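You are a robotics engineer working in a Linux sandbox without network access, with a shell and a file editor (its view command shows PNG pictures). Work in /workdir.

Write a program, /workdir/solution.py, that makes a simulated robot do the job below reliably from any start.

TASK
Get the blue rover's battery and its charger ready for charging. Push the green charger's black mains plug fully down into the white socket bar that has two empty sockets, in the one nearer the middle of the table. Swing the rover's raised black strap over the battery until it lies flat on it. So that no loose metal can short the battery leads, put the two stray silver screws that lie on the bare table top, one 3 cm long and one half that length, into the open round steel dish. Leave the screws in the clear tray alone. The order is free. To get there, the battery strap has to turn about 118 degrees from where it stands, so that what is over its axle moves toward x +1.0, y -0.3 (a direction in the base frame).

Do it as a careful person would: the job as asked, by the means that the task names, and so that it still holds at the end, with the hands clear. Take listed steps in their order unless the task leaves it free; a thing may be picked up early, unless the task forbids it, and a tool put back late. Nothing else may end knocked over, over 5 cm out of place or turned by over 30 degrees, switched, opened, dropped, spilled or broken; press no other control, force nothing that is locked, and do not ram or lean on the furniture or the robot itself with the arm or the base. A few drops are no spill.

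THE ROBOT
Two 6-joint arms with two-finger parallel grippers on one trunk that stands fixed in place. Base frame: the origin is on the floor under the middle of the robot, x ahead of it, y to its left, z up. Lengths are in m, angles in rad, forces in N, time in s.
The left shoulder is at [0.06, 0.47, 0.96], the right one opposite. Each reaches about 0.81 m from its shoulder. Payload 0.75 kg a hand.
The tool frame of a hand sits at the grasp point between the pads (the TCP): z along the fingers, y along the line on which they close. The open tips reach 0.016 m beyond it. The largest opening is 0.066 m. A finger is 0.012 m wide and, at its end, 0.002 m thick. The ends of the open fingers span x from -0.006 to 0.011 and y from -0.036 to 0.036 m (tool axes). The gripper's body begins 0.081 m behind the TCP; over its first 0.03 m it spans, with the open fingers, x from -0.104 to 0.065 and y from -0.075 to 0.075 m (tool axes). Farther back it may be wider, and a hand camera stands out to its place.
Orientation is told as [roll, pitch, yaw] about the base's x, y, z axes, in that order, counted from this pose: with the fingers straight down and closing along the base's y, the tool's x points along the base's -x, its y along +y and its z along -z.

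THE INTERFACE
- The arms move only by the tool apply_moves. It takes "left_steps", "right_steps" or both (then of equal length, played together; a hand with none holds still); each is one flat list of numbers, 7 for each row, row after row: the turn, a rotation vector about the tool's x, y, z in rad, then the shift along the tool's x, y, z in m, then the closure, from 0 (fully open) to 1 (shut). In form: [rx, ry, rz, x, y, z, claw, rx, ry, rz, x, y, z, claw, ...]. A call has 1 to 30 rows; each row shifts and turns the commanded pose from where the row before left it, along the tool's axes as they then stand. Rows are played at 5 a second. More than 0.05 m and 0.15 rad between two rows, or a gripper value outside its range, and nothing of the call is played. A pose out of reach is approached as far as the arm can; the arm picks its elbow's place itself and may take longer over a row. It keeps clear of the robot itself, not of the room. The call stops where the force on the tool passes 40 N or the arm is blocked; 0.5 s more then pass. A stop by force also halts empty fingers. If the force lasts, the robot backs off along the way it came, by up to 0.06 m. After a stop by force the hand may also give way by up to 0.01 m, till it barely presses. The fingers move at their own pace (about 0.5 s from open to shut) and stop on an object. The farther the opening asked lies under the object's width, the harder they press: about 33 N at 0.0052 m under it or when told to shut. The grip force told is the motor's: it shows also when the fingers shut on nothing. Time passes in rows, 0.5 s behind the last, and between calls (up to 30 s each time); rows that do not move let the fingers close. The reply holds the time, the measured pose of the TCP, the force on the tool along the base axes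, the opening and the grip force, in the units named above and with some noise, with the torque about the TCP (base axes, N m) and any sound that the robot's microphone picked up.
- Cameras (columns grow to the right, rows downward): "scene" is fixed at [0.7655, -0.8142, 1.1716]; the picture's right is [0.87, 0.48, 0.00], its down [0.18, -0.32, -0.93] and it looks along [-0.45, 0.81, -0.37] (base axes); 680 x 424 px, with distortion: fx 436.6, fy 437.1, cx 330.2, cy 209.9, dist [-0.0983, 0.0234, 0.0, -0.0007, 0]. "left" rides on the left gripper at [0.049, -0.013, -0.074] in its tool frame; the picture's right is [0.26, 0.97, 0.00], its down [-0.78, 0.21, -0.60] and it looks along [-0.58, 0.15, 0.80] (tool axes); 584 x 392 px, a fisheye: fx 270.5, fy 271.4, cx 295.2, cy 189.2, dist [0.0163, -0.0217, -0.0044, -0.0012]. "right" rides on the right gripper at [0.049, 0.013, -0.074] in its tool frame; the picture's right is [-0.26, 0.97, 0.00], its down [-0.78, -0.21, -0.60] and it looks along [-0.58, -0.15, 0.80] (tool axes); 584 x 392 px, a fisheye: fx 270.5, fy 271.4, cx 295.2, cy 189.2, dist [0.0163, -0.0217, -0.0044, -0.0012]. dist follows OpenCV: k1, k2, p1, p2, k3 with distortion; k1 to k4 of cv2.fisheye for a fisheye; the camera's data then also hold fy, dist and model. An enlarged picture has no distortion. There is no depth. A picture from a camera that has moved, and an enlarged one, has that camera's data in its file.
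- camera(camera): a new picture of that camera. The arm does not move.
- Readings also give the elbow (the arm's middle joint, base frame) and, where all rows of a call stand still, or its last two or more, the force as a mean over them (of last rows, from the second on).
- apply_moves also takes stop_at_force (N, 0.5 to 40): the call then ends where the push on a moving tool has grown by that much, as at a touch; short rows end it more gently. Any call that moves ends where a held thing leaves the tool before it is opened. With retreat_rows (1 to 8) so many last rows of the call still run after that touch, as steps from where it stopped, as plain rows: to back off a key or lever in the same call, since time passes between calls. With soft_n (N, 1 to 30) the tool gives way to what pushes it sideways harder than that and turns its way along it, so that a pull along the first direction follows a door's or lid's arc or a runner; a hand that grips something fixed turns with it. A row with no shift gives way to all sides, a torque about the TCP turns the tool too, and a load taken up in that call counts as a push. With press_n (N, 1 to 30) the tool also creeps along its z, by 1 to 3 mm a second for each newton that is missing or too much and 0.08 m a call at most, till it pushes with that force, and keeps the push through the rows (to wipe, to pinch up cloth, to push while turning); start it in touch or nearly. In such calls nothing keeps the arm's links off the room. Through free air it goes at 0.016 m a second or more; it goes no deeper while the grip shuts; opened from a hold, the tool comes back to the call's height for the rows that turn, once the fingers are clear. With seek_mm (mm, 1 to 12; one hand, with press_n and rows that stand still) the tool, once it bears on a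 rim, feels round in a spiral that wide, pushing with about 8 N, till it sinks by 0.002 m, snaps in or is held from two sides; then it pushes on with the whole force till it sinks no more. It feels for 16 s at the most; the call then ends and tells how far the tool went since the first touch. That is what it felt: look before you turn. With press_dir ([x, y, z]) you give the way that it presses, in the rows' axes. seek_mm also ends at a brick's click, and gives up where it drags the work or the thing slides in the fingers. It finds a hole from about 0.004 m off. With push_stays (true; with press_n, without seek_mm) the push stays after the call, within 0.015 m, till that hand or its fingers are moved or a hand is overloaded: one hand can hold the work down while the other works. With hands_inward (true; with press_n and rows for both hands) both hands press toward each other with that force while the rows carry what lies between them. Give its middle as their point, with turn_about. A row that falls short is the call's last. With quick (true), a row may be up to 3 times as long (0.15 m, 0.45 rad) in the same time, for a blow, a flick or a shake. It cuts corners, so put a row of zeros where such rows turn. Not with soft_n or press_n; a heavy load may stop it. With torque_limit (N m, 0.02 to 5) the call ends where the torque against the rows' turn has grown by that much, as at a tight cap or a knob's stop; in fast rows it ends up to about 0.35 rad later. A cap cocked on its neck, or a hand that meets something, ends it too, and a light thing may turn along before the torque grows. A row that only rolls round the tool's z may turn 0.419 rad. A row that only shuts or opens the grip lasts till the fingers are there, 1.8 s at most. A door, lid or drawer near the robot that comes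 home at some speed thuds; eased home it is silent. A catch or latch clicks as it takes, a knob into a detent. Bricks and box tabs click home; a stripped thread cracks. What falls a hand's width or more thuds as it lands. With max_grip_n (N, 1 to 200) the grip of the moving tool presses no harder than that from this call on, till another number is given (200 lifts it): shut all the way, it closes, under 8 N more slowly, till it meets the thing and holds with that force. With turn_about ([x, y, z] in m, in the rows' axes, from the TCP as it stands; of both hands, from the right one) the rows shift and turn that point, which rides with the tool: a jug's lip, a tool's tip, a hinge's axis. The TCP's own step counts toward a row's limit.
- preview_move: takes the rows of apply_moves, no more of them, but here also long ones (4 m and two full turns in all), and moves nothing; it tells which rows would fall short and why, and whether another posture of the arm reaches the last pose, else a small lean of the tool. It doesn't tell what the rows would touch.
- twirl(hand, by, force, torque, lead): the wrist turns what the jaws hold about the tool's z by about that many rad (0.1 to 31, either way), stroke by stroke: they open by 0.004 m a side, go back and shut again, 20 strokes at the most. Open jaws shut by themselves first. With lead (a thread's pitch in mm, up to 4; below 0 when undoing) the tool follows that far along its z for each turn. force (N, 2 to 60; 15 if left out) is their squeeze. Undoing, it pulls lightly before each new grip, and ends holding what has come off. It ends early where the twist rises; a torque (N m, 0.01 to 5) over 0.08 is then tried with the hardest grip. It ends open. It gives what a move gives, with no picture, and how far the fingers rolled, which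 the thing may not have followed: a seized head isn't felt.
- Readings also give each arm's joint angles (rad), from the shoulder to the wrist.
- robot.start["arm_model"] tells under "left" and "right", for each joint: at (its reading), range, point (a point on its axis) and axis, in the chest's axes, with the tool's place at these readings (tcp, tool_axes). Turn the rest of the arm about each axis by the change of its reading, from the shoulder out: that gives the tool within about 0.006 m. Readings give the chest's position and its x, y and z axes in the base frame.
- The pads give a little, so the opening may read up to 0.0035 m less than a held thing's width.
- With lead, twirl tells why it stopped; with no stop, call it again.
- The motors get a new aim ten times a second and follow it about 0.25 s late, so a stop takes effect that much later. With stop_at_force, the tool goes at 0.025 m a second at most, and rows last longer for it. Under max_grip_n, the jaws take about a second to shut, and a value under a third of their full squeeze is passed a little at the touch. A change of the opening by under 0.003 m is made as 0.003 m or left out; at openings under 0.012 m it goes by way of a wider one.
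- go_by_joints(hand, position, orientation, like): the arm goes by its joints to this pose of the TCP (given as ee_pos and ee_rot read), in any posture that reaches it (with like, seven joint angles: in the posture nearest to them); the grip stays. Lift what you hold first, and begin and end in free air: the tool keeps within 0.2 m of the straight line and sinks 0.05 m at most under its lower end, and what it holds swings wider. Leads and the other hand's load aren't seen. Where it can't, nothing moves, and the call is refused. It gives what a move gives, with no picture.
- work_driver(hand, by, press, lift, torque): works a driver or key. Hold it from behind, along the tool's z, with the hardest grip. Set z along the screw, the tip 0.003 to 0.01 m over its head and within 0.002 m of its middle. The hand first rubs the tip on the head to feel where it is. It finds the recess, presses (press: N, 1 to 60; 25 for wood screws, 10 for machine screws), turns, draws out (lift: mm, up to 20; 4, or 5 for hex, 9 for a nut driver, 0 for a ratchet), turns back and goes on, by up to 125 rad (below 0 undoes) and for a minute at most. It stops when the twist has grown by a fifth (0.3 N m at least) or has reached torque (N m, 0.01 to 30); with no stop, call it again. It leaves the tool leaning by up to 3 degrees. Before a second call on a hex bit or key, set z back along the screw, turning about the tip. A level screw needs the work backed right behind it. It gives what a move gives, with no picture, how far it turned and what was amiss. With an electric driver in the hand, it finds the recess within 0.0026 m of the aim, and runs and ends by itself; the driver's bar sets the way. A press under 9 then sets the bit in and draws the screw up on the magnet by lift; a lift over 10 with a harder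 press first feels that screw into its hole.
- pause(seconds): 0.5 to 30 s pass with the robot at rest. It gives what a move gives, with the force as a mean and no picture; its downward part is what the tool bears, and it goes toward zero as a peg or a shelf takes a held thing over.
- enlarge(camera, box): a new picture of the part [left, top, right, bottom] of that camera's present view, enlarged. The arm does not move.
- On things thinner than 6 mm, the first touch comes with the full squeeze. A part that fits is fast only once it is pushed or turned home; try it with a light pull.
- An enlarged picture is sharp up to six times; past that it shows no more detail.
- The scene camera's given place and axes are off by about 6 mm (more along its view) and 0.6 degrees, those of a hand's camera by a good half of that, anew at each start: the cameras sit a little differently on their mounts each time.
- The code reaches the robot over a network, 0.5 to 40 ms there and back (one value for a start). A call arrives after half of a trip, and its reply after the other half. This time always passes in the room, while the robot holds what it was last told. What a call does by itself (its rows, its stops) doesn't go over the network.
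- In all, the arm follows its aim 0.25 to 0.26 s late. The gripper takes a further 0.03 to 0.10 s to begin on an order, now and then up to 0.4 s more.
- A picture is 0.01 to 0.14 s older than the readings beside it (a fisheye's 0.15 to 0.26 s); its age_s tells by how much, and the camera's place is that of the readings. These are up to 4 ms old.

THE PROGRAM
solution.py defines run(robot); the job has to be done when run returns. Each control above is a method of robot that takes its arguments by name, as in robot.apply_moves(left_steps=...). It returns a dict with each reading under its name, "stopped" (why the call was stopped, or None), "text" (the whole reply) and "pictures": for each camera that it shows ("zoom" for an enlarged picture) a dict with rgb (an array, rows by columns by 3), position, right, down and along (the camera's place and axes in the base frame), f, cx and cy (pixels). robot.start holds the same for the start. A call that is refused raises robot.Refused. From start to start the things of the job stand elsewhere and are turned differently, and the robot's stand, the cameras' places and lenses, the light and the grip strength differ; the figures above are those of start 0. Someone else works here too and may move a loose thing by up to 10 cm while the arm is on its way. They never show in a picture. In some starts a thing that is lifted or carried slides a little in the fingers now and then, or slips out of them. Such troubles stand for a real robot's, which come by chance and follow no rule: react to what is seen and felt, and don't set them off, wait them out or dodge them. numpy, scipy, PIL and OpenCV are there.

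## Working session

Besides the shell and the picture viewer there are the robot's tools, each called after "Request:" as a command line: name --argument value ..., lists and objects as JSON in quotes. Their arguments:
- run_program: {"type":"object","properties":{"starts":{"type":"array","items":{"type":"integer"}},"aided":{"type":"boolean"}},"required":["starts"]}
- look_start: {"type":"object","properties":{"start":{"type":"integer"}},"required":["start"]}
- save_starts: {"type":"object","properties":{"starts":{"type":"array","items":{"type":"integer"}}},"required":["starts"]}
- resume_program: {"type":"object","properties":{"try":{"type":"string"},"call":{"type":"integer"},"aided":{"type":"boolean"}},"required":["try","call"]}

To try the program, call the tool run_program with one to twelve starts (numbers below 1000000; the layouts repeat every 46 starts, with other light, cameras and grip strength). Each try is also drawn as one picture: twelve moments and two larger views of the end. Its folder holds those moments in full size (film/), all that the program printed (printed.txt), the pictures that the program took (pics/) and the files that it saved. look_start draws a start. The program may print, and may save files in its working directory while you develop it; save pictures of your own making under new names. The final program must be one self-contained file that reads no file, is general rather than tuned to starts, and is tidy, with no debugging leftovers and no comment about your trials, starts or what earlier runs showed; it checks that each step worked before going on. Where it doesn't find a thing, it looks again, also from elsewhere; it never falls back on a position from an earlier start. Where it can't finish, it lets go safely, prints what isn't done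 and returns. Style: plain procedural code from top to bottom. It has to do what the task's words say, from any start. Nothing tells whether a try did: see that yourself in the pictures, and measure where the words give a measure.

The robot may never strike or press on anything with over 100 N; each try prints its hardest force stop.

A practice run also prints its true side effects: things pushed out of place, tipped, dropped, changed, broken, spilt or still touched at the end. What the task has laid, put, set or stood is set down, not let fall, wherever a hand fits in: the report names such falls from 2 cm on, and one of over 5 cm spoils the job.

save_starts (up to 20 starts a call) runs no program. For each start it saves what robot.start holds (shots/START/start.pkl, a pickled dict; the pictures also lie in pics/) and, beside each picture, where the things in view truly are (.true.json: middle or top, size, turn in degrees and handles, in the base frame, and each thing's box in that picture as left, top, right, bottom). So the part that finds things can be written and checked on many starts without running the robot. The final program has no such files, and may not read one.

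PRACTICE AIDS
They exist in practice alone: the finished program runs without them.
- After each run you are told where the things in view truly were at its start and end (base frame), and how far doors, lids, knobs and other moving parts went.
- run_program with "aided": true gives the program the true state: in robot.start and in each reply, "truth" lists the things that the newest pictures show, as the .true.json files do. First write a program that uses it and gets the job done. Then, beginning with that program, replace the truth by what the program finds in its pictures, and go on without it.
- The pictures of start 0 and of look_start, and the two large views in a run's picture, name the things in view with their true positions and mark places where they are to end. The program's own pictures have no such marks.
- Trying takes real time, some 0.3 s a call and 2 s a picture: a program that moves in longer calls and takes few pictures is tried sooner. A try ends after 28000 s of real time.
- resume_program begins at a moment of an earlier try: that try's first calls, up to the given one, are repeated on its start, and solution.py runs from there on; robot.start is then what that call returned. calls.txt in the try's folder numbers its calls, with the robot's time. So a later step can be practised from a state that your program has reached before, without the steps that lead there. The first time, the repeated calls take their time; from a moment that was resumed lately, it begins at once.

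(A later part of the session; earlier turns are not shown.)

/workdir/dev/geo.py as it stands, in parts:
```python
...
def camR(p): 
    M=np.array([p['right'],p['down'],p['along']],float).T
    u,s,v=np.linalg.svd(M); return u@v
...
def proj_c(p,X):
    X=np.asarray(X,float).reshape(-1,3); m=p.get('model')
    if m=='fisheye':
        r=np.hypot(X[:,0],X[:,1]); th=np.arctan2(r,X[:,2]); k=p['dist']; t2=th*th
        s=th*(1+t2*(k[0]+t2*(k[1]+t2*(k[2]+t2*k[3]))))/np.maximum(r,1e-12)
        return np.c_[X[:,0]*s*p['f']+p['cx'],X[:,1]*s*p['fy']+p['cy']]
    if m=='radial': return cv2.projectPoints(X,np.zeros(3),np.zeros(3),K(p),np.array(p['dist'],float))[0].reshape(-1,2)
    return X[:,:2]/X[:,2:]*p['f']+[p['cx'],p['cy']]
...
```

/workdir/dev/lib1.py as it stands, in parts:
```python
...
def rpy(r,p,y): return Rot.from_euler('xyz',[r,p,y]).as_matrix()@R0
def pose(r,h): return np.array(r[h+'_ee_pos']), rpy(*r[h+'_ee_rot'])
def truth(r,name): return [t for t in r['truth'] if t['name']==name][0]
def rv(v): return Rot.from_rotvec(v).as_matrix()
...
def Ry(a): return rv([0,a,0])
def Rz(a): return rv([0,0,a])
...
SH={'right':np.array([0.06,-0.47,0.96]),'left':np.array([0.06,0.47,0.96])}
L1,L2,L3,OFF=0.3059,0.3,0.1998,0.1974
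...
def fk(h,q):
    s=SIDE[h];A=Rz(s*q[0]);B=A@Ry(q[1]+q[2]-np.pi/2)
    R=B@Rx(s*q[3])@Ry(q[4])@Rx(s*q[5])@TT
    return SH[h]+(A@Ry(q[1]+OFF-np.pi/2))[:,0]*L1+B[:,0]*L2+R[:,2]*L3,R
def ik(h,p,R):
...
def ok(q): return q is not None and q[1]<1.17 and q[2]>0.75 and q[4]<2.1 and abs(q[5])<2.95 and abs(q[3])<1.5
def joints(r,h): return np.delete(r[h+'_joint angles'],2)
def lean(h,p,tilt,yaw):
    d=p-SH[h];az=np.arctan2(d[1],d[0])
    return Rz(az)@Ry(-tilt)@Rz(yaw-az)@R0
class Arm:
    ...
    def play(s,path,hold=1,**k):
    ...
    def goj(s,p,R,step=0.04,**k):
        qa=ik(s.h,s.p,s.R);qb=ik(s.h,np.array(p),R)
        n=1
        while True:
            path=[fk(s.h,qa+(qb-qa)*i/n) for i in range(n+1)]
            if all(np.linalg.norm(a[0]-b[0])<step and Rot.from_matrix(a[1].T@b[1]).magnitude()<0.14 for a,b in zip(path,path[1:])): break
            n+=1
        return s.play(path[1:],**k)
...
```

```bash
cd /workdir; cat > dev/fitk.py <<'E'
import sys; sys.path.insert(0,'/workdir/dev')
from geo import camR
from lib1 import *
from scipy.optimize import least_squares
np.set_printoptions(linewidth=200,suppress=True,precision=2)
def aligned(d):
    st,log=pickle.load(open(d+'/log.pkl','rb'))[:2];C,R,X=pickle.load(open(d+'/ba.pkl','rb'));a=pickle.load(open(d+'/anch.pkl','rb'))
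    c0=np.array([0.5,-0.2,0.77])
    def G(x,P): return c0+(1+x[6])*(P-c0)@rv(x[:3]).T+x[3:6]
    def res(x):
        Y={k:G(x,v[0]) for k,v in a.items()};P={k:v[1] for k,v in a.items()}
        m=(Y['hA']+Y['hB'])/2;m2=(Y['hC']+Y['hD'])/2
        return np.r_[(m-(P['hA']+P['hB'])/2)[:2],(m-m2)[[0,2]],Y['start']-P['start'],(Y['main']-P['main'])*[1,1,0.3],(Y['yel']-P['yel'])*[.5,.1,.1]]*1000
    s=least_squares(res,np.zeros(7));x=s.x
    print('gauge',np.degrees(x[:3]),x[3:]*1000,'res',s.fun)
    for k in a: print('  ',k,G(x,a[k][0])*1000,end='')
    print()
    return st,log,G(x,C),rv(x[:3])@R,G(x,X)
if __name__=='__main__':
  for d in sys.argv[1:]:
    st,log,C,R,X=aligned(d)
    h,e=np.histogram(X[:,2],np.arange(0.73,0.75,0.001));print(h)
    q=np.array([joints(e['last'],'right') for e in log]);cmd=np.array([e['cmd'] for e in log])
    E=[]
    for e,c,r in zip(log,C,R):
        p,Rt=pose(e['last'],'right');dR=r@camR(e['pic']).T;tcp=c+dR@(p-e['pic']['position'])
        E.append(np.r_[np.degrees(Rot.from_matrix(dR).as_rotvec()),(tcp-p)*1000])
    E=np.array(E);print('mean',E.mean(0),'std',E.std(0))
    p,Rt=pose(log[0]['last'],'right');c0=np.array([0.049,0.013,-0.074]);M0=Rt.T@camR(log[0]['pic'])
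    def tq(qq):
        out=[]
        for j in range(6):
            def U(q):
                A=Rz(q[0]);el=SH['right']+(A@Ry(q[1]+OFF-np.pi/2))[:,0]*L1;p,Rr=fk('right',q);w=p-Rr[:,2]*L3
                return 1.0*el[2]+0.8*w[2]+0.6*(p-Rr[:,2]*0.1)[2]
            dq=np.eye(6)[j]*1e-4;out.append(-(U(qq+dq)-U(qq))/1e-4*9.81)
        return np.array(out)
    TQ=np.array([tq(x) for x in q]);SG=np.sign(np.diff(np.r_[q[:1],q],axis=0))
    for name,use in (('off',[0,1]),('off+grav',[0,1,2]),('off+grav+back',[0,1,2,3]),('+scale',[0,1,2,3,4]),('+base',[0,1,2,3,5]),('+sin',[0,1,2,3,6,7])):
        def res(y):
            x=np.zeros((8,6));x[use]=y.reshape(-1,6);out=[]
            for k in range(len(log)):
                p,Rr=fk('right',q[k]+x[0]+x[2]*TQ[k]+x[3]*SG[k]+x[4]*(q[k]-q.mean(0))+x[6]*np.sin(q[k])+x[7]*np.cos(q[k]))
                p=SH['right']+rv(x[5,:3])@(p-SH['right'])+x[5,3:];Rr=rv(x[5,:3])@Rr
                out.append(np.r_[(p+Rr@(c0+x[1,3:])-C[k])*1000,np.degrees(Rot.from_matrix(Rr@rv(x[1,:3])@M0@R[k].T).as_rotvec())*3])
            return np.r_[np.ravel(out),y*10]
        s=least_squares(res,np.zeros(6*len(use)),loss='soft_l1');f=s.fun[:6*len(log)].reshape(-1,6)
        print(name,'rms mm',f[:,:3].std(0),'deg',f[:,3:].std(0)/3)
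        if name in('off+grav+back','+scale'): print(s.x.reshape(-1,6)*1000)
E
python3 dev/fitk.py runs/005_start0 runs/005_start1 runs/005_start2
```

```text
gauge [-1.23 -2.01  0.64] [ 0.56  0.7   1.   27.33] res [-0.06  0.06 -0.39  0.02  0.03  0.08 -0.01  0.11 -0.1   0.03 -0.15 -0.32  0.05]
   hA [ 401.95 -300.49  780.73]   hB [ 401.94 -319.39  780.82]   hC [ 402.22 -405.11  780.75]   hD [ 402.45 -424.17  780.76]   start [457.03 -37.92 789.99]   main [655.11 -40.1  776.09]   yel [549.69 -24.19 749.53]
[ 0  0  0  0  1  0  2  2  4  8  2  9 14 18 34 45 31 28 23 21]
mean [-1.81 -2.22  1.17 -7.09  2.93  7.15] std [0.41 0.31 0.37 3.44 3.67 1.62]
off rms mm [1.22 1.49 1.27] deg [0.3  0.18 0.23]
off+grav rms mm [1.04 1.54 1.34] deg [0.32 0.18 0.22]
off+grav+back rms mm [0.98 1.54 1.3 ] deg [0.32 0.18 0.21]
[[ 22.7  -21.22   6.87 -50.89 -19.19   9.02]
 [  2.74  -6.35   9.04   4.05   0.5   -4.39]
 [ -0.     0.53   3.14   8.23   6.42  -0.  ]
 [ -0.26  -0.98  -1.33  -0.18  -0.04  -1.49]]
+scale rms mm [0.98 1.44 1.32] deg [0.33 0.18 0.22]
[[ 22.5   -2.53   5.86 -50.83 -19.24   8.9 ]
 [  2.78  -6.47   8.92   4.08   0.57  -4.42]
 [ -0.    -1.84   3.38  -5.87   6.49  -0.  ]
 [ -0.65  -1.06  -1.06  -0.13  -0.04  -0.93]
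 [  2.29  13.92  -1.9   -5.8   -0.1   -1.17]]
+base rms mm [0.37 0.48 0.62] deg [0.09 0.1  0.09]
+sin rms mm [0.96 1.36 1.21] deg [0.31 0.19 0.22]
gauge [-1.12  0.79 -0.36] [-6.17 -5.69  5.4  -7.18] res [-0.05  0.08 -0.34  0.01 -0.03  0.03 -0.01  0.13 -0.08  0.01 -0.11 -0.31  0.04]
   hA [ 401.98 -300.44  779.63]   hB [ 401.93 -319.39  779.66]   hC [ 402.32 -404.94  779.68]   hD [ 402.27 -424.07  779.58]   start [456.97 -37.97 789.99]   main [655.13 -40.08 776.03]   yel [549.77 -24.09 749.44]
[ 0  0  0  0  0  0  2  5  3  3  5  9 21 31 45 37 13 32 18 21]
mean [-1.34  1.3  -0.74 -3.98 -2.26  3.97] std [0.54 0.44 0.53 2.42 2.86 2.57]
off rms mm [0.93 1.65 1.54] deg [0.13 0.16 0.11]
off+grav rms mm [0.83 1.69 0.91] deg [0.17 0.2  0.11]
off+grav+back rms mm [0.76 1.41 0.87] deg [0.16 0.21 0.14]
[[  3.18  21.24 -28.94 -21.19  37.56  14.41]
 [ -0.11   1.98  14.39   1.51   0.78  -4.75]
 [  0.    -1.68   3.25  -4.2   -0.71   0.  ]
 [ -1.9    0.14   0.75  -0.53   0.23  -0.65]]
+scale rms mm [0.63 0.95 0.8 ] deg [0.17 0.23 0.18]
[[  3.95  21.84 -45.37 -21.13  38.81  14.61]
 [  0.4    2.04  14.61   1.64   0.52  -5.02]
 [ -0.    -1.62   7.07  -8.76  -9.1   -0.  ]
 [  0.04  -0.02   0.1   -0.4    0.04  -0.83]
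 [-12.56   3.     6.24  -2.57  -0.87  -0.15]]
+base rms mm [0.66 0.77 0.67] deg [0.14 0.13 0.1 ]
+sin rms mm [0.62 0.89 0.74] deg [0.18 0.25 0.18]
gauge [-0.09  0.26 -1.33] [-0.59 -0.66  1.4  -5.27] res [-0.09  0.05 -0.16 -0.01 -0.04 -0.11  0.03 -0.04  0.09 -0.08  0.34 -0.24 -0.1 ]
   hA [ 351.9  -250.49  779.74]   hB [ 351.91 -269.4   779.8 ]   hC [ 352.04 -355.24  779.8 ]   hD [ 352.09 -374.18  779.76]   start [406.96  11.89 790.03]   main [604.96  10.09 775.73]   yel [500.68  26.57 748.  ]
[ 0  0  0  0  1  0  2  2  2  2  6 19  9 32 66 58 38 37 31 28]
mean [ 0.13  0.7  -2.1  -0.37 -0.1   0.08] std [0.6  0.33 0.32 3.58 3.12 1.67]
off rms mm [0.52 0.79 1.01] deg [0.17 0.08 0.11]
off+grav rms mm [0.48 0.76 0.8 ] deg [0.17 0.12 0.12]
off+grav+back rms mm [0.52 0.68 0.77] deg [0.18 0.11 0.11]
[[ -0.18   1.67   2.24  -5.48  14.51  22.37]
 [ -2.08  -4.    22.06  -2.31   5.21   2.41]
 [  0.    -0.65  -0.2  -16.4   -0.54  -0.  ]
 [ -0.63  -0.42   0.11  -0.81  -0.02  -0.51]]
+scale rms mm [0.56 0.59 0.75] deg [0.18 0.12 0.11]
[[ -0.04  -3.17   0.52  -5.47  14.59  22.4 ]
 [ -1.94  -3.95  22.09  -2.28   5.12   2.28]
 [ -0.     0.01   0.18 -18.04  -2.26   0.  ]
 [ -0.06  -0.46  -0.1   -0.77  -0.06  -0.67]
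 [ -3.69  -3.48   1.47  -0.9    0.01   0.1 ]]
+base rms mm [0.36 0.44 0.48] deg [0.1  0.09 0.08]
+sin rms mm [0.53 0.57 0.74] deg [0.17 0.12 0.1 ]
```

```bash
cd /workdir; cat dev/lib1.py > solution.py; cat >> solution.py <<'E'
def pix(p,X):
    M=np.array([p['right'],p['down'],p['along']]).T;X=(np.array(X)-p['position'])@M
    r=np.hypot(X[0],X[1]);th=np.arctan2(r,X[2]);return X[:2]/r*th*p['f']+[p['cx'],p['cy']]
def run(robot):
    log=[];zl=[]
    A=Arm(robot,'right');B=Arm(robot,'left')
    B.goj([0.3,0.3,1.1],rpy(0,0,0))
    def snap(A):
        c=robot.camera(camera=A.h)
        log.append(dict(hand=A.h,pic=c['pictures'][A.h],last={k:v for k,v in A.r.items() if k!='pictures'},cmd=ik(A.h,A.p,A.R)))
        return c['pictures'][A.h]
    def zoom(A,uv,h,tag):
        b=[int(uv[0]-h),int(uv[1]-h),int(uv[0]+h),int(uv[1]+h)]
        try: c=robot.enlarge(camera=A.h,box=b)
        except robot.Refused as e: print(b,e); return
        zl.append(dict(tag=tag,box=b,pic=c['pictures']['zoom'],view=len(log)-1,last={k:v for k,v in A.r.items() if k!='pictures'}))
    T={n:np.array(truth(robot.start,n)['centre']) for n in('battery charger plug','socket','long screw','short screw','steel parts dish')}
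    for n,c in T.items():
        for yaw,h in ((0.3,0.11),(1.5,0.09),(-0.9,0.09)):
            p=c+[0,0,h]
            for t in np.arange(0,0.8,0.05):
                R=lean('right',p,t,yaw);pp=c-R[:,2]*h
                if ok(ik('right',pp,R)): break
            A.goj(pp+[0,0,0.05],R);A.goj(pp,R,hold=2);pic=snap(A)
            zoom(A,pix(pic,c),50 if 'screw' in n else 100,n)
            A.goj(pp+[0,0,0.07],R)
    A.goj([0.55,-0.2,0.95],lean('right',np.array([0.55,-0.2,0.95]),0.2,0.5))
    for claw in (0,0.4,0.8,1):
        A.claw=claw;A.play([],hold=5);snap(A);zoom(A,(297,150),100,'finger')
    A.claw=0
    rng=np.random.default_rng(1)
    n=0
    while n<14:
        p=rng.uniform([0.33,-0.4,0.87],[0.68,-0.05,1.0]);tilt=rng.uniform(-0.1,0.7);yaw=rng.uniform(-1.6,2.2)
        R=rv(rng.normal(0,0.12,3))@lean('right',p,tilt,yaw)
        if not ok(ik('right',p,R)): continue
        n+=1
        A.goj(p,R,hold=2);snap(A)
    pickle.dump((robot.start,log,zl),open('log.pkl','wb'))
E
```

```text
(no output)
```

Request:
run_program --starts '[0,5]' --aided true

```text
start 0: the program ran to its end; ended at 140 s after 117 calls; force stops 0; side effects: none; picture: runs/006_start0/film.png
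truly, at the start (base frame, m): battery charger plug middle [0.516, -0.228, 0.761], turned -20.0 degrees; socket middle [0.402, -0.31, 0.768], turned 90.0 degrees; battery strap middle [0.522, 0.259, 0.88], turned to 120.0 degrees (shut -3.0, open 170.0); long screw middle [0.581, -0.152, 0.742], turned -73.0 degrees; steel parts dish middle [0.619, -0.243, 0.752], turned 154.0 degrees; short screw middle [0.492, -0.411, 0.742], turned 83.0 degrees; balance wire middle [0.5, 0.121, 0.798]; balance wire middle [0.503, 0.119, 0.799]; balance wire middle [0.506, 0.118, 0.798]; balance wire middle [0.508, 0.118, 0.798]; balance board middle [0.39, 0.055, 0.744], turned 90.0 degrees; start button middle [0.457, -0.038, 0.788], slid to -0.0 (shut 0.0, open 0.002); balance board lead middle [0.394, 0.011, 0.746]; battery power lead middle [0.534, 0.092, 0.799]; battery return lead middle [0.545, 0.09, 0.796]; charger mode switch middle [0.457, -0.08, 0.789], slid to 0.0 (shut 0.0, open 0.01)
truly, at the end (base frame, m): battery charger plug middle [0.516, -0.228, 0.761], turned -20.0 degrees; socket middle [0.402, -0.31, 0.768], turned 90.0 degrees; battery strap middle [0.522, 0.259, 0.88], turned to 120.0 degrees (shut -3.0, open 170.0); long screw middle [0.581, -0.152, 0.742], turned -73.0 degrees; steel parts dish middle [0.619, -0.243, 0.752], turned 154.0 degrees; short screw middle [0.492, -0.411, 0.742], turned 83.0 degrees; kitchen scale tare button middle [0.706, -0.4, 0.759], slid to -0.0 (shut 0.0, open 0.002); kitchen scale middle [0.62, -0.455, 0.749], turned 90.0 degrees; plastic offcut middle [0.75, -0.365, 0.746], turned -163.0 degrees; cross screwdriver middle [0.74, -0.23, 0.755], turned 95.0 degrees; battery charger cord middle [0.499, -0.24, 0.754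]; nut driver middle [0.79, -0.23, 0.755], turned 87.0 degrees; slotted wall panel middle [0.457, 0.334, 0.849], turned 75.0 degrees; pliers middle [0.818, -0.452, 0.748], turned 100.0 degrees; charge current dial middle [0.458, -0.121, 0.793], turned to 0.0 degrees (shut 0.0, open 180.0); plastic offcut middle [0.886, -0.4, 0.746], turned 130.0 degrees
truly, parts that move: battery strap turns from -3 (shut) to 170 (open) degrees: 120 at the start, 120 to 120 on the way, 120 at the end; start button slides from 0 (shut) to 2 (open) mm: -0 at the start, -0 to -0 on the way, -0 at the end; charger mode switch slides from 0 (shut) to 10 (open) mm: 0 at the start, 0 to 0 on the way, 0 at the end; drive wheel turns from 0 (shut) to 360 (open) degrees: 0 at the start, 0 to 0 on the way, 0 at the end; charge current dial turns from 0 (shut) to 180 (open) degrees: 0 at the start, 0 to 0 on the way, 0 at the end; main switch slides from 0 (shut) to 10 (open) mm: 0 at the start, 0 to 0 on the way, 0 at the end; kitchen scale tare button slides from 0 (shut) to 2 (open) mm: -0 at the start, -0 to -0 on the way, -0 at the end
[189, -14, 389, 185] -14 is not a number from 0 to 392
[195, -11, 395, 188] -11 is not a number from 0 to 392
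[190, -2, 390, 197] -2 is not a number from 0 to 392
[190, -16, 390, 183] -16 is not a number from 0 to 392
[197, -8, 397, 191] -8 is not a number from 0 to 392
[190, -4, 390, 195] -4 is not a number from 0 to 392
[195, -15, 395, 184] -15 is not a number from 0 to 392
[196, -7, 396, 192] -7 is not a number from 0 to 392
[193, -2, 393, 197] -2 is not a number from 0 to 392

start 5: the program ran to its end; ended at 142 s after 117 calls; force stops 0; side effects: none; picture: runs/006_start5/film.png
truly, at the start (base frame, m): battery charger plug middle [0.5, -0.277, 0.761], turned -136.0 degrees; socket middle [0.352, -0.31, 0.768], turned 90.0 degrees; battery strap middle [0.472, 0.259, 0.88], turned to 120.0 degrees (shut -3.0, open 170.0); long screw middle [0.63, -0.076, 0.742], turned 10.0 degrees; steel parts dish middle [0.588, -0.169, 0.752], turned -144.0 degrees; short screw middle [0.592, -0.352, 0.742], turned -1.0 degrees; balance wire middle [0.45, 0.121, 0.798]; balance wire middle [0.453, 0.119, 0.799]; balance wire middle [0.456, 0.118, 0.798]; balance wire middle [0.458, 0.118, 0.798]; motor nut middle [0.417, 0.236, 0.827], turned 75.0 degrees; battery power lead middle [0.484, 0.092, 0.799]; start button middle [0.407, -0.038, 0.788], slid to -0.0 (shut 0.0, open 0.002); battery return lead middle [0.495, 0.09, 0.796]; balance board middle [0.34, 0.055, 0.744], turned 90.0 degrees; balance board lead middle [0.344, 0.011, 0.746]
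truly, at the end (base frame, m): battery charger plug middle [0.5, -0.277, 0.761], turned -136.0 degrees; socket middle [0.352, -0.31, 0.768], turned 90.0 degrees; battery strap middle [0.472, 0.259, 0.88], turned to 120.0 degrees (shut -3.0, open 170.0); long screw middle [0.63, -0.076, 0.742], turned 10.0 degrees; steel parts dish middle [0.588, -0.169, 0.752], turned -144.0 degrees; short screw middle [0.592, -0.352, 0.742], turned -1.0 degrees; kitchen scale tare button middle [0.656, -0.4, 0.759], slid to -0.0 (shut 0.0, open 0.002); wire offcut middle [0.662, -0.36, 0.741], turned -32.0 degrees; plastic offcut middle [0.7, -0.365, 0.746], turned -163.0 degrees; kitchen scale middle [0.57, -0.455, 0.749], turned 90.0 degrees; cross screwdriver middle [0.69, -0.23, 0.755], turned 95.0 degrees; slotted wall panel middle [0.407, 0.333, 0.849], turned 75.0 degrees; nut driver middle [0.74, -0.23, 0.755], turned 87.0 degrees; pliers middle [0.767, -0.453, 0.748], turned 100.0 degrees; battery charger cord middle [0.47, -0.208, 0.757]; plastic offcut middle [0.836, -0.401, 0.746], turned 130.0 degrees
truly, parts that move: battery strap turns from -3 (shut) to 170 (open) degrees: 120 at the start, 120 to 120 on the way, 120 at the end; start button slides from 0 (shut) to 2 (open) mm: -0 at the start, -0 to -0 on the way, -0 at the end; charge current dial turns from 0 (shut) to 180 (open) degrees: 0 at the start, 0 to 0 on the way, 0 at the end; charger mode switch slides from 0 (shut) to 10 (open) mm: 0 at the start, 0 to 0 on the way, 0 at the end; drive wheel turns from 0 (shut) to 360 (open) degrees: 0 at the start, 0 to 0 on the way, 0 at the end; kitchen scale tare button slides from 0 (shut) to 2 (open) mm: -0 at the start, -0 to -0 on the way, -0 at the end;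 main switch slides from 0 (shut) to 10 (open) mm: 0 at the start, 0 to 0 on the way, 0 at the end
[191, -16, 391, 183] -16 is not a number from 0 to 392
[196, -12, 396, 187] -12 is not a number from 0 to 392
[192, -3, 392, 196] -3 is not a number from 0 to 392
[191, -21, 391, 178] -21 is not a number from 0 to 392
[198, -12, 398, 187] -12 is not a number from 0 to 392
[187, -5, 387, 194] -5 is not a number from 0 to 392
[191, -20, 391, 179] -20 is not a number from 0 to 392
[198, -12, 398, 187] -12 is not a number from 0 to 392
[188, -6, 388, 193] -6 is not a number from 0 to 392
```

```bash
cd /workdir; python3 - <<'E'
import pickle,cv2,numpy as np
for s in (0,5):
    st,log,zl=pickle.load(open(f'runs/006_start{s}/log.pkl','rb'))
    ims=[cv2.resize(z['pic']['rgb'],(330,330),interpolation=cv2.INTER_AREA) for z in zl]
    while len(ims)%5: ims.append(ims[0]*0)
    cv2.imwrite(f'dev/a{s}.png',np.vstack([np.hstack(ims[i:i+5]) for i in range(0,len(ims),5)])[...,::-1])
    print([(z['pic']['rgb'].shape[:2],round(z['pic']['f'])) for z in zl])
E
```

```text
[((584, 584), 1315), ((584, 584), 1337), ((584, 584), 1363), ((584, 584), 1308), ((584, 584), 1336), ((584, 584), 1363), ((584, 584), 684), ((584, 584), 684), ((584, 584), 684), ((584, 584), 684)]
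[((584, 584), 1286), ((584, 584), 1327), ((584, 584), 1348), ((584, 584), 1308), ((584, 584), 1325), ((584, 584), 1368), ((584, 584), 684), ((584, 584), 684), ((584, 584), 684), ((584, 584), 684)]
```

View /workdir/dev/a5.png

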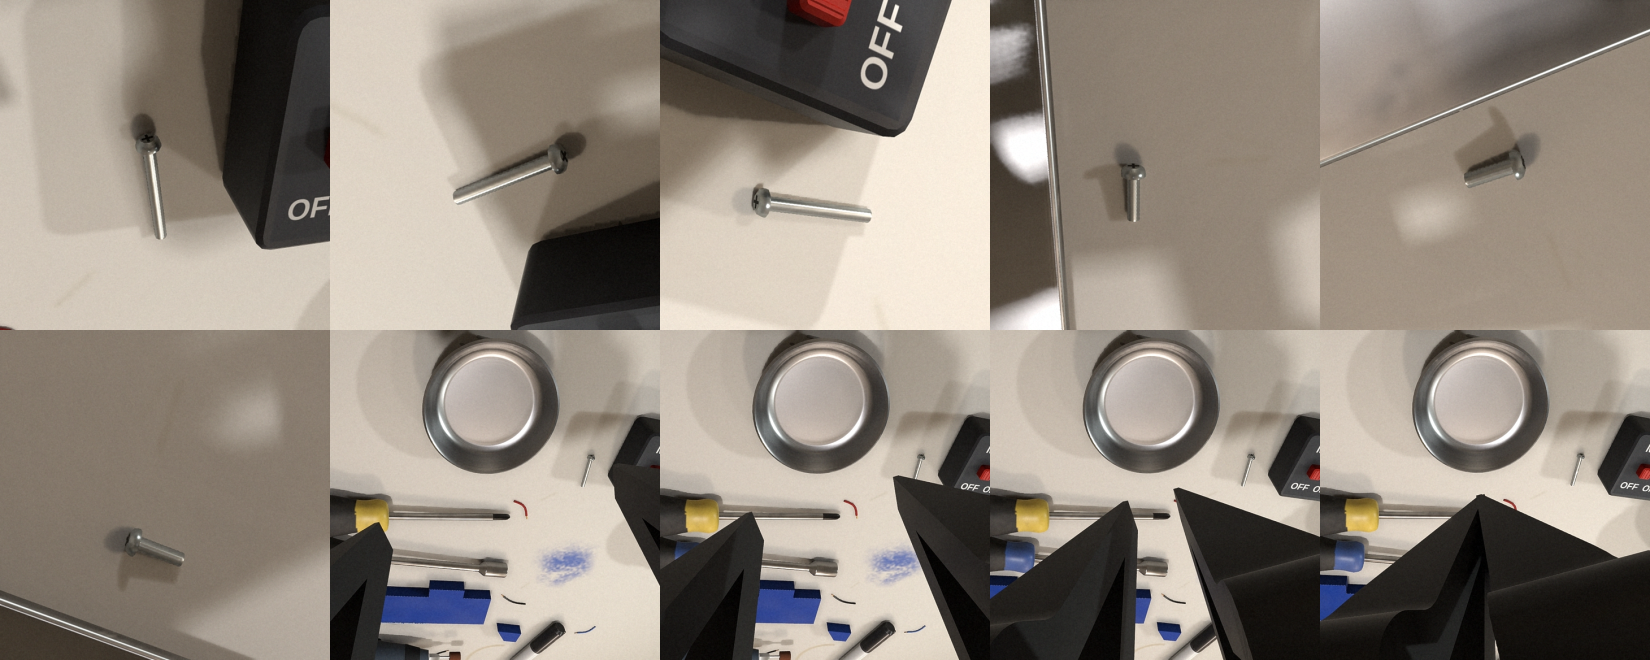

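```bash
cd /workdir; python3 - <<'E'
import pickle,cv2,numpy as np
st,log,zl=pickle.load(open(f'runs/006_start0/log.pkl','rb'))
F=[z for z in zl if z['tag']=='finger']
print([z['last']['right_grip_width'] for z in F])
def up(im): return (255*(im/255.)**0.6).astype(np.uint8)
a=np.hstack([up(F[i]['pic']['rgb'][150:500]) for i in (0,1)]);b=np.hstack([up(F[i]['pic']['rgb'][150:500]) for i in (2,3)])
g=np.array([e['pic']['rgb'] for e in log[-14:]]).max(0)
c=cv2.resize(up(g[90:220,180:420]),(1168,633),interpolation=cv2.INTER_CUBIC)
cv2.imwrite('dev/a.png',np.vstack([a,b,c])[...,::-1])
E
```

```text
[0.066, 0.04, 0.0128, 0.0]
```

View /workdir/dev/a.png

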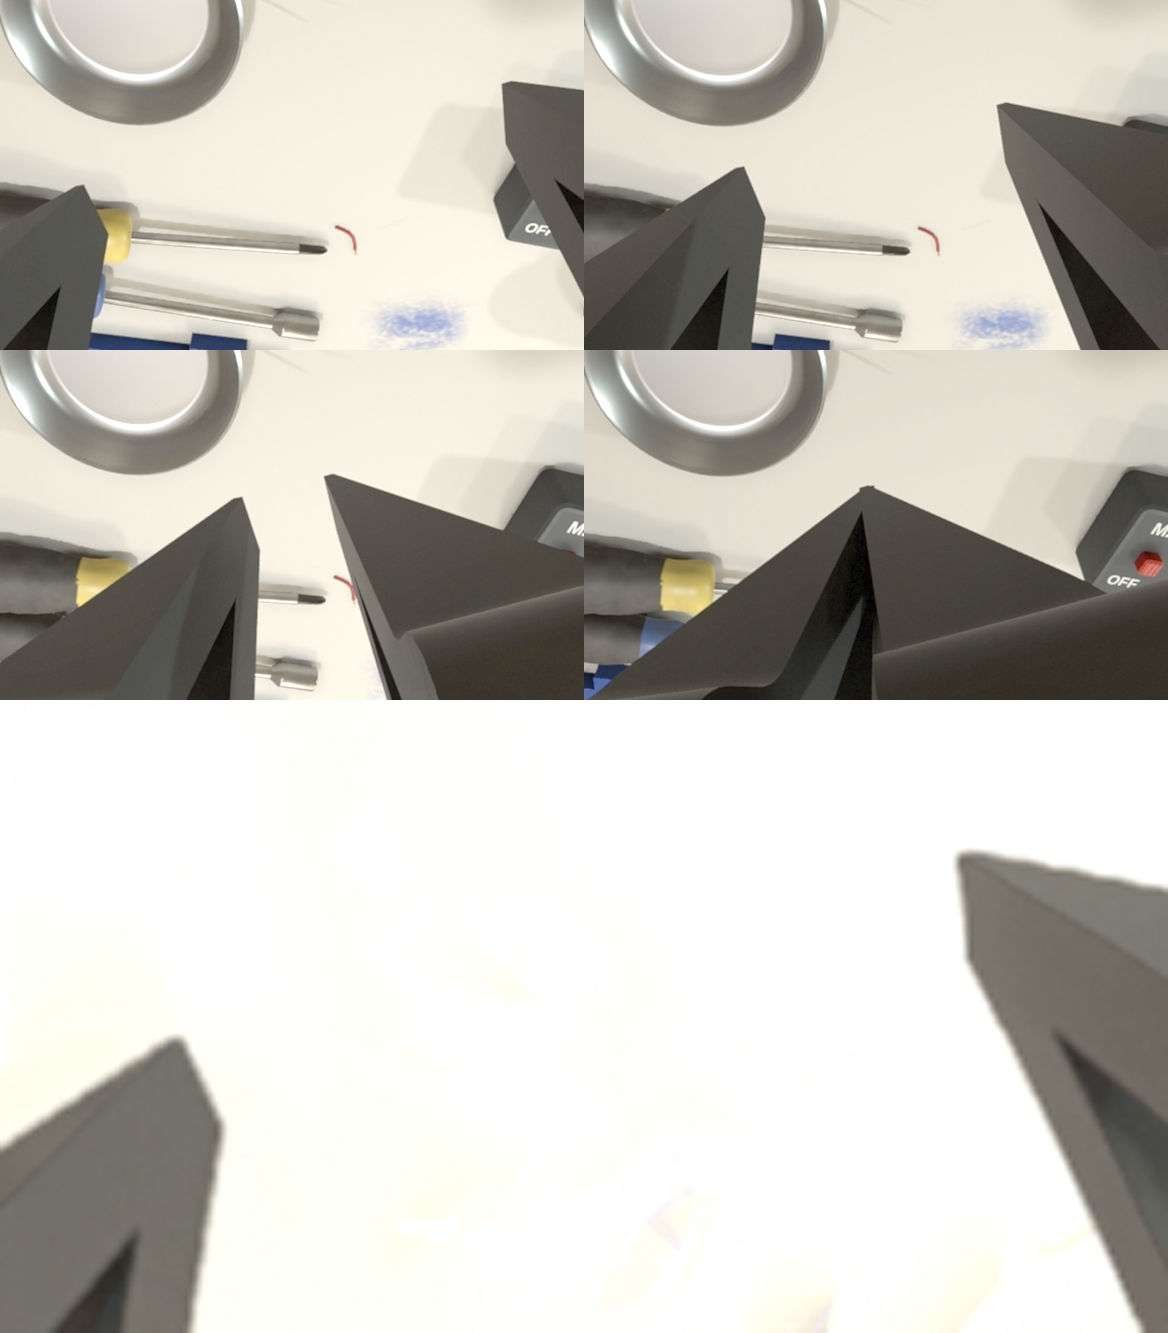

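```bash
cd /workdir; cat > dev/fing.py <<'E'
import sys; sys.path.insert(0,'/workdir/dev')
from geo import *
from scipy.optimize import least_squares
from scipy import ndimage as ndi
np.set_printoptions(linewidth=200,suppress=True,precision=2)
def rv(v): return Rot.from_rotvec(v).as_matrix()
def nominal(h):
    s=1 if h=='right' else -1
    M=np.array([[-0.2565*s,0.9665,0],[-0.776,-0.206*s,-0.596],[-0.5765,-0.153*s,0.8026]]).T
    u,_,v=np.linalg.svd(M);return np.array([0.049,0.013*s,-0.074]),u@v
def sdf(gray,thr,up=2):
    g=cv2.resize(gray.astype(np.float32),None,fx=up,fy=up,interpolation=cv2.INTER_CUBIC)
    m=(g<thr).astype(np.uint8)
    d=cv2.distanceTransform(1-m,cv2.DIST_L2,5)-cv2.distanceTransform(m,cv2.DIST_L2,5);d=d-0.5*np.sign(d)
    d=cv2.GaussianBlur(d,(0,0),1)/up
    return lambda uv: ndi.map_coordinates(d,((uv[:,::-1]+0.5)*up-0.5).T,order=1,mode='nearest')
def pts(m,w):
    xn,xf,z,y0,sx,ox,oy,th=m
    out=[]
    for s in (1,-1):
        y=w/2+y0
        for t in np.linspace(0.1,0.9,5): out.append([xn+(xf-xn)*t,s*y,z])
        for t in np.linspace(0.002,0.012,5): out.append([xf+sx*t,s*y,z-t])
        for t in np.linspace(0.001,0.012,6): out.append([xn+ox*t,s*(y+th+oy*t),z-t])
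    return np.array(out)
if __name__=='__main__':
  for st_ in (0,5):
    st,log,zl=pickle.load(open(f'runs/006_start{st_}/log.pkl','rb'))
    F=[z for z in zl if z['tag']=='finger'][:3]
    S=[sdf(z['pic']['rgb'].mean(2),110) for z in F];W=[z['last']['right_grip_width'] for z in F]
    c0,M0=nominal('right')
    def res(x,show=False):
        m=[0.006,x[0],0.016,*x[1:6]];out=[]
        for z,s,w in zip(F,S,W):
            uv=proj_c(z['pic'],(pts(m,w)-c0-x[6:9])@(rv(x[9:12])@M0));out.append(s(uv))
        return np.r_[np.concatenate(out),x[9:12]*50]
    x=np.array([-0.006,0,0,0,0.4,0.0015,0,0,0,0,0,0.])
    for f in (20,5,1,0.5): r=least_squares(res,x,loss='cauchy',f_scale=f,x_scale=[.001,.001,.05,.05,.05,.001]+[.001]*3+[.01]*3);x=r.x
    print(x*1000,np.median(np.abs(r.fun)));print(r.fun[:32])
E
python3 dev/fing.py
```

```text
[  -4.23    0.42  -51.24  468.03 -257.41    1.69    3.67   -4.71   -8.36  -37.72   -1.96  -14.85] 0.33561208844184875
[  3.79   3.66   3.51   3.55   3.78   2.35   1.67  -2.73 -11.21 -20.82   0.43   0.33   0.25   0.17   0.11   0.06   0.36  -0.91 -10.79  -5.42  -0.52   0.49  -0.32  -0.81  -2.79  -7.77  -0.7   -0.08
   0.47   1.04   1.31  -0.06]
[  -3.56    0.18 -154.42  463.69  -21.89    0.18    4.02   -4.46   -7.95  -38.58   -1.07   -7.4 ] 0.4276890754699707
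[ -0.67  -6.23  -2.97   1.65   2.51   0.28   0.34   0.2    0.05   0.09  -0.07  -3.47  -6.47  -9.47 -12.95 -16.15   0.19  -0.02   0.08   0.01  -0.08  -1.24  -1.36  -0.57  -0.38  -0.37  -0.95  -1.29
  -0.04   1.44   2.89   4.54]
```

```bash
cd /workdir; cat > dev/fing2.py <<'E'
from fing import *
st,log,zl=pickle.load(open(f'runs/006_start0/log.pkl','rb'))
F=[z for z in zl if z['tag']=='finger'][:3];W=[z['last']['right_grip_width'] for z in F]
c0,M0=nominal('right')
# near-left, far-left, near-right, far-right
U=[[(83.5,335),(107.5,384),(502,234),(506,293)],[(160,317),(181,367),(413,255),(421.5,312)],[(242,297),(260,350),(325,276),(np.nan,np.nan)]]
def res(x):
    out=[]
    for z,w,u in zip(F,W,U):
        y=w/2+x[1];P=np.array([[0.006,-y,0.016],[x[0],-y,0.016+x[2]],[0.006,y,0.016],[x[0],y,0.016+x[2]]])
        out.append(np.nan_to_num(proj_c(z['pic'],(P-c0-x[3:6])@(rv(x[6:9])@M0))-u).ravel())
    return np.r_[np.concatenate(out),x[6:9]*100]
r=least_squares(res,np.r_[-0.006,np.zeros(8)]);print(r.x*1000,r.fun);x0=r.x
for st_ in (0,5):
    st,log,zl=pickle.load(open(f'runs/006_start{st_}/log.pkl','rb'))
    F=[z for z in zl if z['tag']=='finger'][:3]
    S=[sdf(z['pic']['rgb'].mean(2),110) for z in F];W=[z['last']['right_grip_width'] for z in F]
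    def res(x):
        m=[0.006,x[0],0.016,*x[1:6]];out=[]
        for z,s,w in zip(F,S,W):
            uv=proj_c(z['pic'],(pts(m,w)-c0-x[6:9])@(rv(x[9:12])@M0));out.append(s(uv))
        return np.r_[np.concatenate(out),x[9:12]*50]
    x=np.array([x0[0],x0[1],-0.1,0.3,0.4,0.0012,*x0[3:]])
    for f in (1,0.5): r=least_squares(res,x,loss='cauchy',f_scale=f,x_scale=[.001,.001,.05,.05,.05,.001]+[.001]*3+[.01]*3);x=r.x
    print(x*1000,np.median(np.abs(r.fun)));print(r.fun[:96].reshape(6,16))
E
PYTHONPATH=dev python3 dev/fing2.py
```

```text
Traceback (most recent call last):
  File "/workdir/dev/fing2.py", line 1, in <module>
    from fing import *
  File "/workdir/dev/fing.py", line 2, in <module>
    from geo import *
  File "/workdir/dev/geo.py", line 1, in <module>
    import numpy as np, cv2, pickle, json
ModuleNotFoundError: No module named 'cv2'
```

```bash
cd /workdir; python3 dev/fing2.py
```

```text
[-3.81  0.13 -0.04  2.44 -1.09 -5.97 -5.04 -0.   -3.03] [ 0.04 -0.    0.63  0.06 -0.44 -0.08  0.19 -0.13 -0.39 -0.4  -0.16  0.4   0.25  0.27  0.91  0.06  0.11 -0.35 -0.43 -0.63 -0.65  0.77  0.    0.   -0.5  -0.   -0.3 ]
[  -4.39    0.2  -109.14  194.37  476.27    0.7     2.51   -0.82   -6.33   -3.92   -2.89   -2.  ] 0.2628662884235382
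[[  0.69   0.65   0.27   0.2    0.26   0.03  -0.05  -6.66 -16.14 -25.85   0.28  -0.06   0.04   0.08   0.08   0.03]
 [  0.39   0.23  -9.09  -6.81  -0.06   0.48  -0.37  -0.92  -3.16  -8.2   -0.17  -0.79  -9.41 -18.56 -27.52 -35.57]
 [ -0.26  -0.29  -0.59  -0.64  -0.74  -0.2    0.53   1.25   2.05   3.11  -0.08  -0.17  -0.03   0.03   0.01   0.19]
 [ -0.06   0.14   0.07   0.21   0.04  -0.35  -0.42  -0.41  -0.26  -0.16   0.11   0.22   0.05  -0.1   -0.14  -0.35]
 [ -0.22  -0.23  -0.47  -0.59  -0.66   0.21   1.55   2.9    4.37   0.25  -0.12  -0.69  -0.53  -0.37  -0.18  -0.03]
 [ -0.04   0.03   0.14   0.12   0.14   0.37   0.93   1.49   1.05   0.83   0.34   0.25   0.31   0.19   0.27   0.09]]
[  -4.13    0.21 -135.61  305.49  288.95    0.      3.67   -4.37   -8.1   -39.13   -1.26   -5.16] 0.4436604380607605
[[  0.87  -5.29  -3.3    1.57   2.7    0.45   0.4    0.16  -0.09  -0.16  -0.31  -7.42 -15.53 -23.7  -32.35 -35.17]
 [  0.22  -0.03   0.08   0.     0.08  -0.55  -0.98  -0.24  -0.16  -0.3    0.1   -1.01  -0.43   0.02   0.45  -0.08]
 [  0.14   0.07  -0.06   0.07  -0.08  -0.72  -0.47  -0.17   0.26   0.65   3.05   0.54   0.58   1.25   1.87   0.15]
 [ -0.23   0.13   0.4    0.52   0.44  -0.11   0.31   0.3   -0.03   0.98   0.65  -1.88  -1.64   0.1    0.56   1.07]
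 [ -2.    -2.16  -2.25  -2.3   -2.22  -1.71  -0.82  -0.12   0.71   1.66   1.91  -0.21  -0.78  -0.52  -0.2   -0.07]
 [ -0.04  -0.21  -1.06  -0.15  -0.14  -0.37   0.67   1.55   2.31   3.     1.85  -0.44  -0.36  -0.05  -0.03   0.01]]
```

```bash
cd /workdir; python3 - <<'E'
import sys; sys.path.insert(0,'dev')
from lib1 import *
np.set_printoptions(linewidth=250,suppress=True,precision=0)
for s in (0,1,2):
    st,log,al=pickle.load(open(f'runs/005_start{s}/log.pkl','rb'))
    for a,b in ((51,100),(101,150)):
        for j in (0,1,2,4):
            print(s,a,j,' '.join('%d'%round((e['cmd']-e['q'])[j]*1000) for e in al[a:b]))
    # stiffness
    X=[];Y=[]
    for e in al:
        q=e['q'];p,R=fk('right',q);J=np.zeros((6,6))
        for j in range(6):
            p2,R2=fk('right',q+np.eye(6)[j]*1e-5);J[:3,j]=(p2-p)/1e-5;J[3:,j]=Rot.from_matrix(R2@R.T).as_rotvec()/1e-5
        X.append(e['cmd']-q);Y.append(J.T@np.r_[e['r']['right_wrist_force'],e['r']['right_moment']])
    X=np.array(X);Y=np.array(Y)
    print([ (np.polyfit(X[:,j],Y[:,j],1).round(2).tolist(), round(np.corrcoef(X[:,j],Y[:,j])[0,1],2)) for j in range(6)])
E
```

```text
0 51 0 -3 -4 -5 -3 -4 -6 -8 -5 -3 0 1 1 3 2 4 5 4 0 -3 -3 -4 -5 -4 -4 -1 -1 -1 -1 -1 -1 -1 -1 -1 -1 -1 -1 -1 -1 -1 -1 -1 -1 -1 -1 -1 -1 -1 -1 0
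0 51 1 7 7 10 7 7 7 9 8 8 1 -7 -14 -21 -28 -32 -31 -26 -19 -11 -4 3 7 7 8 10 2 -3 -9 -14 -20 -23 -28 -28 -21 -16 -11 -5 0 6 5 6 0 -5 -11 -16 -22 -27 -30 -32
0 51 2 8 -3 -8 -8 -6 -7 -8 -6 -8 4 11 12 9 9 8 6 5 -6 -11 -10 -8 -9 -8 -10 -8 -6 -4 -5 -6 -8 -8 -10 -10 -7 -3 0 4 6 7 6 6 3 0 -3 -6 -8 -8 -8 -8
0 51 4 -2 2 7 9 9 9 6 6 7 3 -1 -1 -1 -2 1 2 -1 3 8 11 11 11 8 10 7 7 5 5 7 9 7 11 9 0 0 0 -2 -1 -2 0 0 9 12 10 10 9 9 9 11
0 101 0 -2 -5 -8 -7 -7 -5 -7 -8 -7 -4 -1 2 4 3 3 4 4 1 -2 -4 -3 -4 -3 -4 -4 -2 -2 -2 -2 -2 -2 0 0 0 0 0 0 0 0 0 0 0 0 0 0 0 0 0 0
0 101 1 -3 -1 -1 2 0 -1 -1 5 3 -8 -19 -29 -39 -47 -48 -46 -48 -37 -27 -17 -7 3 2 3 2 -2 -7 -11 -15 -18 -22 -26 -30 -26 -21 -17 -14 -10 -6 -1 0 -4 -9 -13 -17 -20 -24 -28 -32
0 101 2 20 2 2 -2 2 3 6 -1 -1 20 20 22 18 21 23 15 17 -1 0 -3 0 1 1 -1 -1 -2 -3 -3 -1 -4 -5 0 0 3 7 10 11 14 15 12 14 12 9 6 3 1 2 -2 0
0 101 4 -13 -4 -4 -3 -5 -5 -8 -5 -5 -16 -15 -16 -10 -14 -14 -11 -11 -2 -2 -2 -3 -4 -5 -2 -1 -1 -2 -2 -2 0 0 -5 -3 -9 -10 -12 -14 -11 -13 -13 -15 -8 -4 -1 0 0 -3 -2 -3
[([-74.49, 0.1], np.float64(-0.52)), ([-14.04, 0.78], np.float64(-0.12)), ([-364.78, 1.66], np.float64(-0.73)), ([0.12, 0.01], np.float64(0.01)), ([75.46, 0.49], np.float64(0.21)), ([-2.01, -0.0], np.float64(-0.37))]
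1 51 0 -3 -6 -7 -5 -6 -6 -6 -5 -3 0 3 2 3 2 2 1 2 -2 -5 -5 -4 -5 -4 -5 -5 -3 -3 -3 -3 -3 -3 -3 -3 -3 -3 -3 -3 -3 -3 -3 -1 -1 -1 -1 -1 -1 -1 -1 -1
1 51 1 7 7 10 9 9 7 7 8 11 3 -5 -12 -19 -26 -28 -29 -27 -20 -12 -5 2 9 9 10 8 0 -5 -9 -14 -20 -25 -30 -28 -23 -18 -13 -7 -2 4 9 6 0 -5 -11 -16 -22 -25 -30 -30
1 51 2 10 -1 -8 -5 -6 -5 -3 -6 -8 4 13 12 9 11 11 13 12 -1 -4 -5 -5 -5 -3 -5 -3 -4 -5 -5 -3 -5 -4 -5 -6 -3 3 6 10 11 10 12 13 10 7 4 1 -3 -4 -5 -6
1 51 4 -2 2 3 2 1 2 3 4 3 -3 -6 -6 -4 -5 -6 -7 -6 0 1 2 1 2 -1 1 1 2 2 3 1 2 4 4 4 -5 -5 -5 -7 -6 -5 -7 -7 2 2 1 5 3 2 4 4
1 101 0 2 -1 -4 -4 -3 -2 -1 -1 -4 1 2 3 2 3 3 2 2 -1 -4 -4 -3 -4 -3 -3 -2 -2 -2 -2 -2 -2 -2 -2 -2 -2 -2 -2 0 0 0 0 0 0 0 0 0 0 0 0 0
1 101 1 3 6 4 4 3 5 4 6 3 -8 -20 -30 -40 -45 -46 -44 -44 -34 -24 -12 -2 5 2 3 3 -1 -6 -10 -14 -17 -21 -25 -27 -25 -19 -17 -14 -10 -6 -1 3 -2 -7 -11 -15 -18 -21 -25 -29
1 101 2 15 -3 0 2 -1 0 -1 -5 -1 14 20 19 21 18 21 18 17 1 -2 -2 -3 0 1 0 -1 0 -1 -1 1 3 2 0 0 5 9 12 15 14 16 18 16 14 9 7 4 3 0 -4 -3
1 101 4 -11 -4 -2 -5 -3 -2 -3 -2 -3 -11 -14 -12 -12 -12 -12 -11 -11 -4 -2 -3 -1 -4 -5 -5 -1 -2 -1 -2 -3 -5 -2 -3 -5 -10 -12 -12 -14 -11 -15 -15 -15 -9 -8 -6 -5 0 -2 -2 -2
[([-97.76, 0.03], np.float64(-0.55)), ([-9.2, 0.94], np.float64(-0.08)), ([-474.76, 2.88], np.float64(-0.81)), ([-6.2, -0.0], np.float64(-0.2)), ([111.13, 0.9], np.float64(0.21)), ([-1.45, -0.01], np.float64(-0.16))]
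2 51 0 -2 -6 -5 -3 -4 -5 -4 -4 -5 -2 -1 1 3 2 0 0 2 -2 -3 -5 -2 -5 -6 -5 -5 -3 -3 -3 -3 -1 -1 -1 -1 -1 -1 -1 -1 -1 -1 -1 -1 -1 -1 -1 -1 -1 -1 -1 -1
2 51 1 11 9 10 12 12 9 9 11 10 3 -5 -12 -19 -26 -26 -27 -27 -20 -12 -5 2 9 12 11 11 4 -1 -7 -11 -17 -22 -27 -28 -23 -18 -11 -5 0 6 9 13 7 2 -4 -9 -15 -20 -25 -26
2 51 2 8 -3 -8 -8 -10 -9 -7 -6 -6 6 11 11 11 11 10 8 10 -1 -8 -8 -10 -9 -8 -8 -6 -6 -7 -7 -8 -7 -6 -7 -6 -3 1 4 8 7 5 5 8 3 0 -3 -4 -7 -8 -7 -8
2 51 4 -2 2 7 5 4 7 5 4 5 1 -2 -3 -4 -3 -4 -2 -2 2 7 7 4 6 5 6 3 3 5 5 7 5 5 7 6 -3 -3 -4 -4 -4 -3 -4 -6 5 4 1 5 3 5 6 6
2 101 0 -3 -6 -4 -5 -3 -4 -3 -3 -4 -1 2 2 2 1 3 2 2 -1 -4 -4 -3 -5 -5 -4 -4 -4 -4 -2 -2 -2 -2 -2 -2 -2 -2 -2 -2 -2 -2 -2 -2 -2 -2 -2 -2 -2 -2 -2 -2
2 101 1 6 8 6 7 10 10 8 6 7 -6 -17 -27 -37 -40 -41 -42 -41 -32 -20 -10 0 8 9 10 9 5 0 -4 -8 -11 -15 -19 -23 -18 -14 -10 -7 -4 0 5 9 5 -2 -4 -10 -11 -15 -19 -23
2 101 2 10 -10 -5 -7 -14 -13 -5 -5 -5 13 15 14 11 12 12 16 13 -3 -10 -7 -10 -11 -12 -12 -12 -5 -8 -10 -11 -11 -7 -11 -10 -6 -2 1 4 7 8 7 6 4 1 -1 -4 -6 -9 -7 -2
2 101 4 -4 7 3 4 7 5 2 2 2 -7 -8 -7 -7 -5 -5 -7 -6 1 7 4 6 5 5 5 6 3 8 8 7 4 4 4 5 -2 -5 -3 -7 -4 -4 -4 -3 3 5 3 5 2 4 2 -2
[([-73.29, -0.01], np.float64(-0.46)), ([-11.48, 0.99], np.float64(-0.09)), ([-467.6, 0.69], np.float64(-0.85)), ([-5.72, -0.03], np.float64(-0.22)), ([201.64, 0.4], np.float64(0.39)), ([-0.18, -0.01], np.float64(-0.02))]
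```

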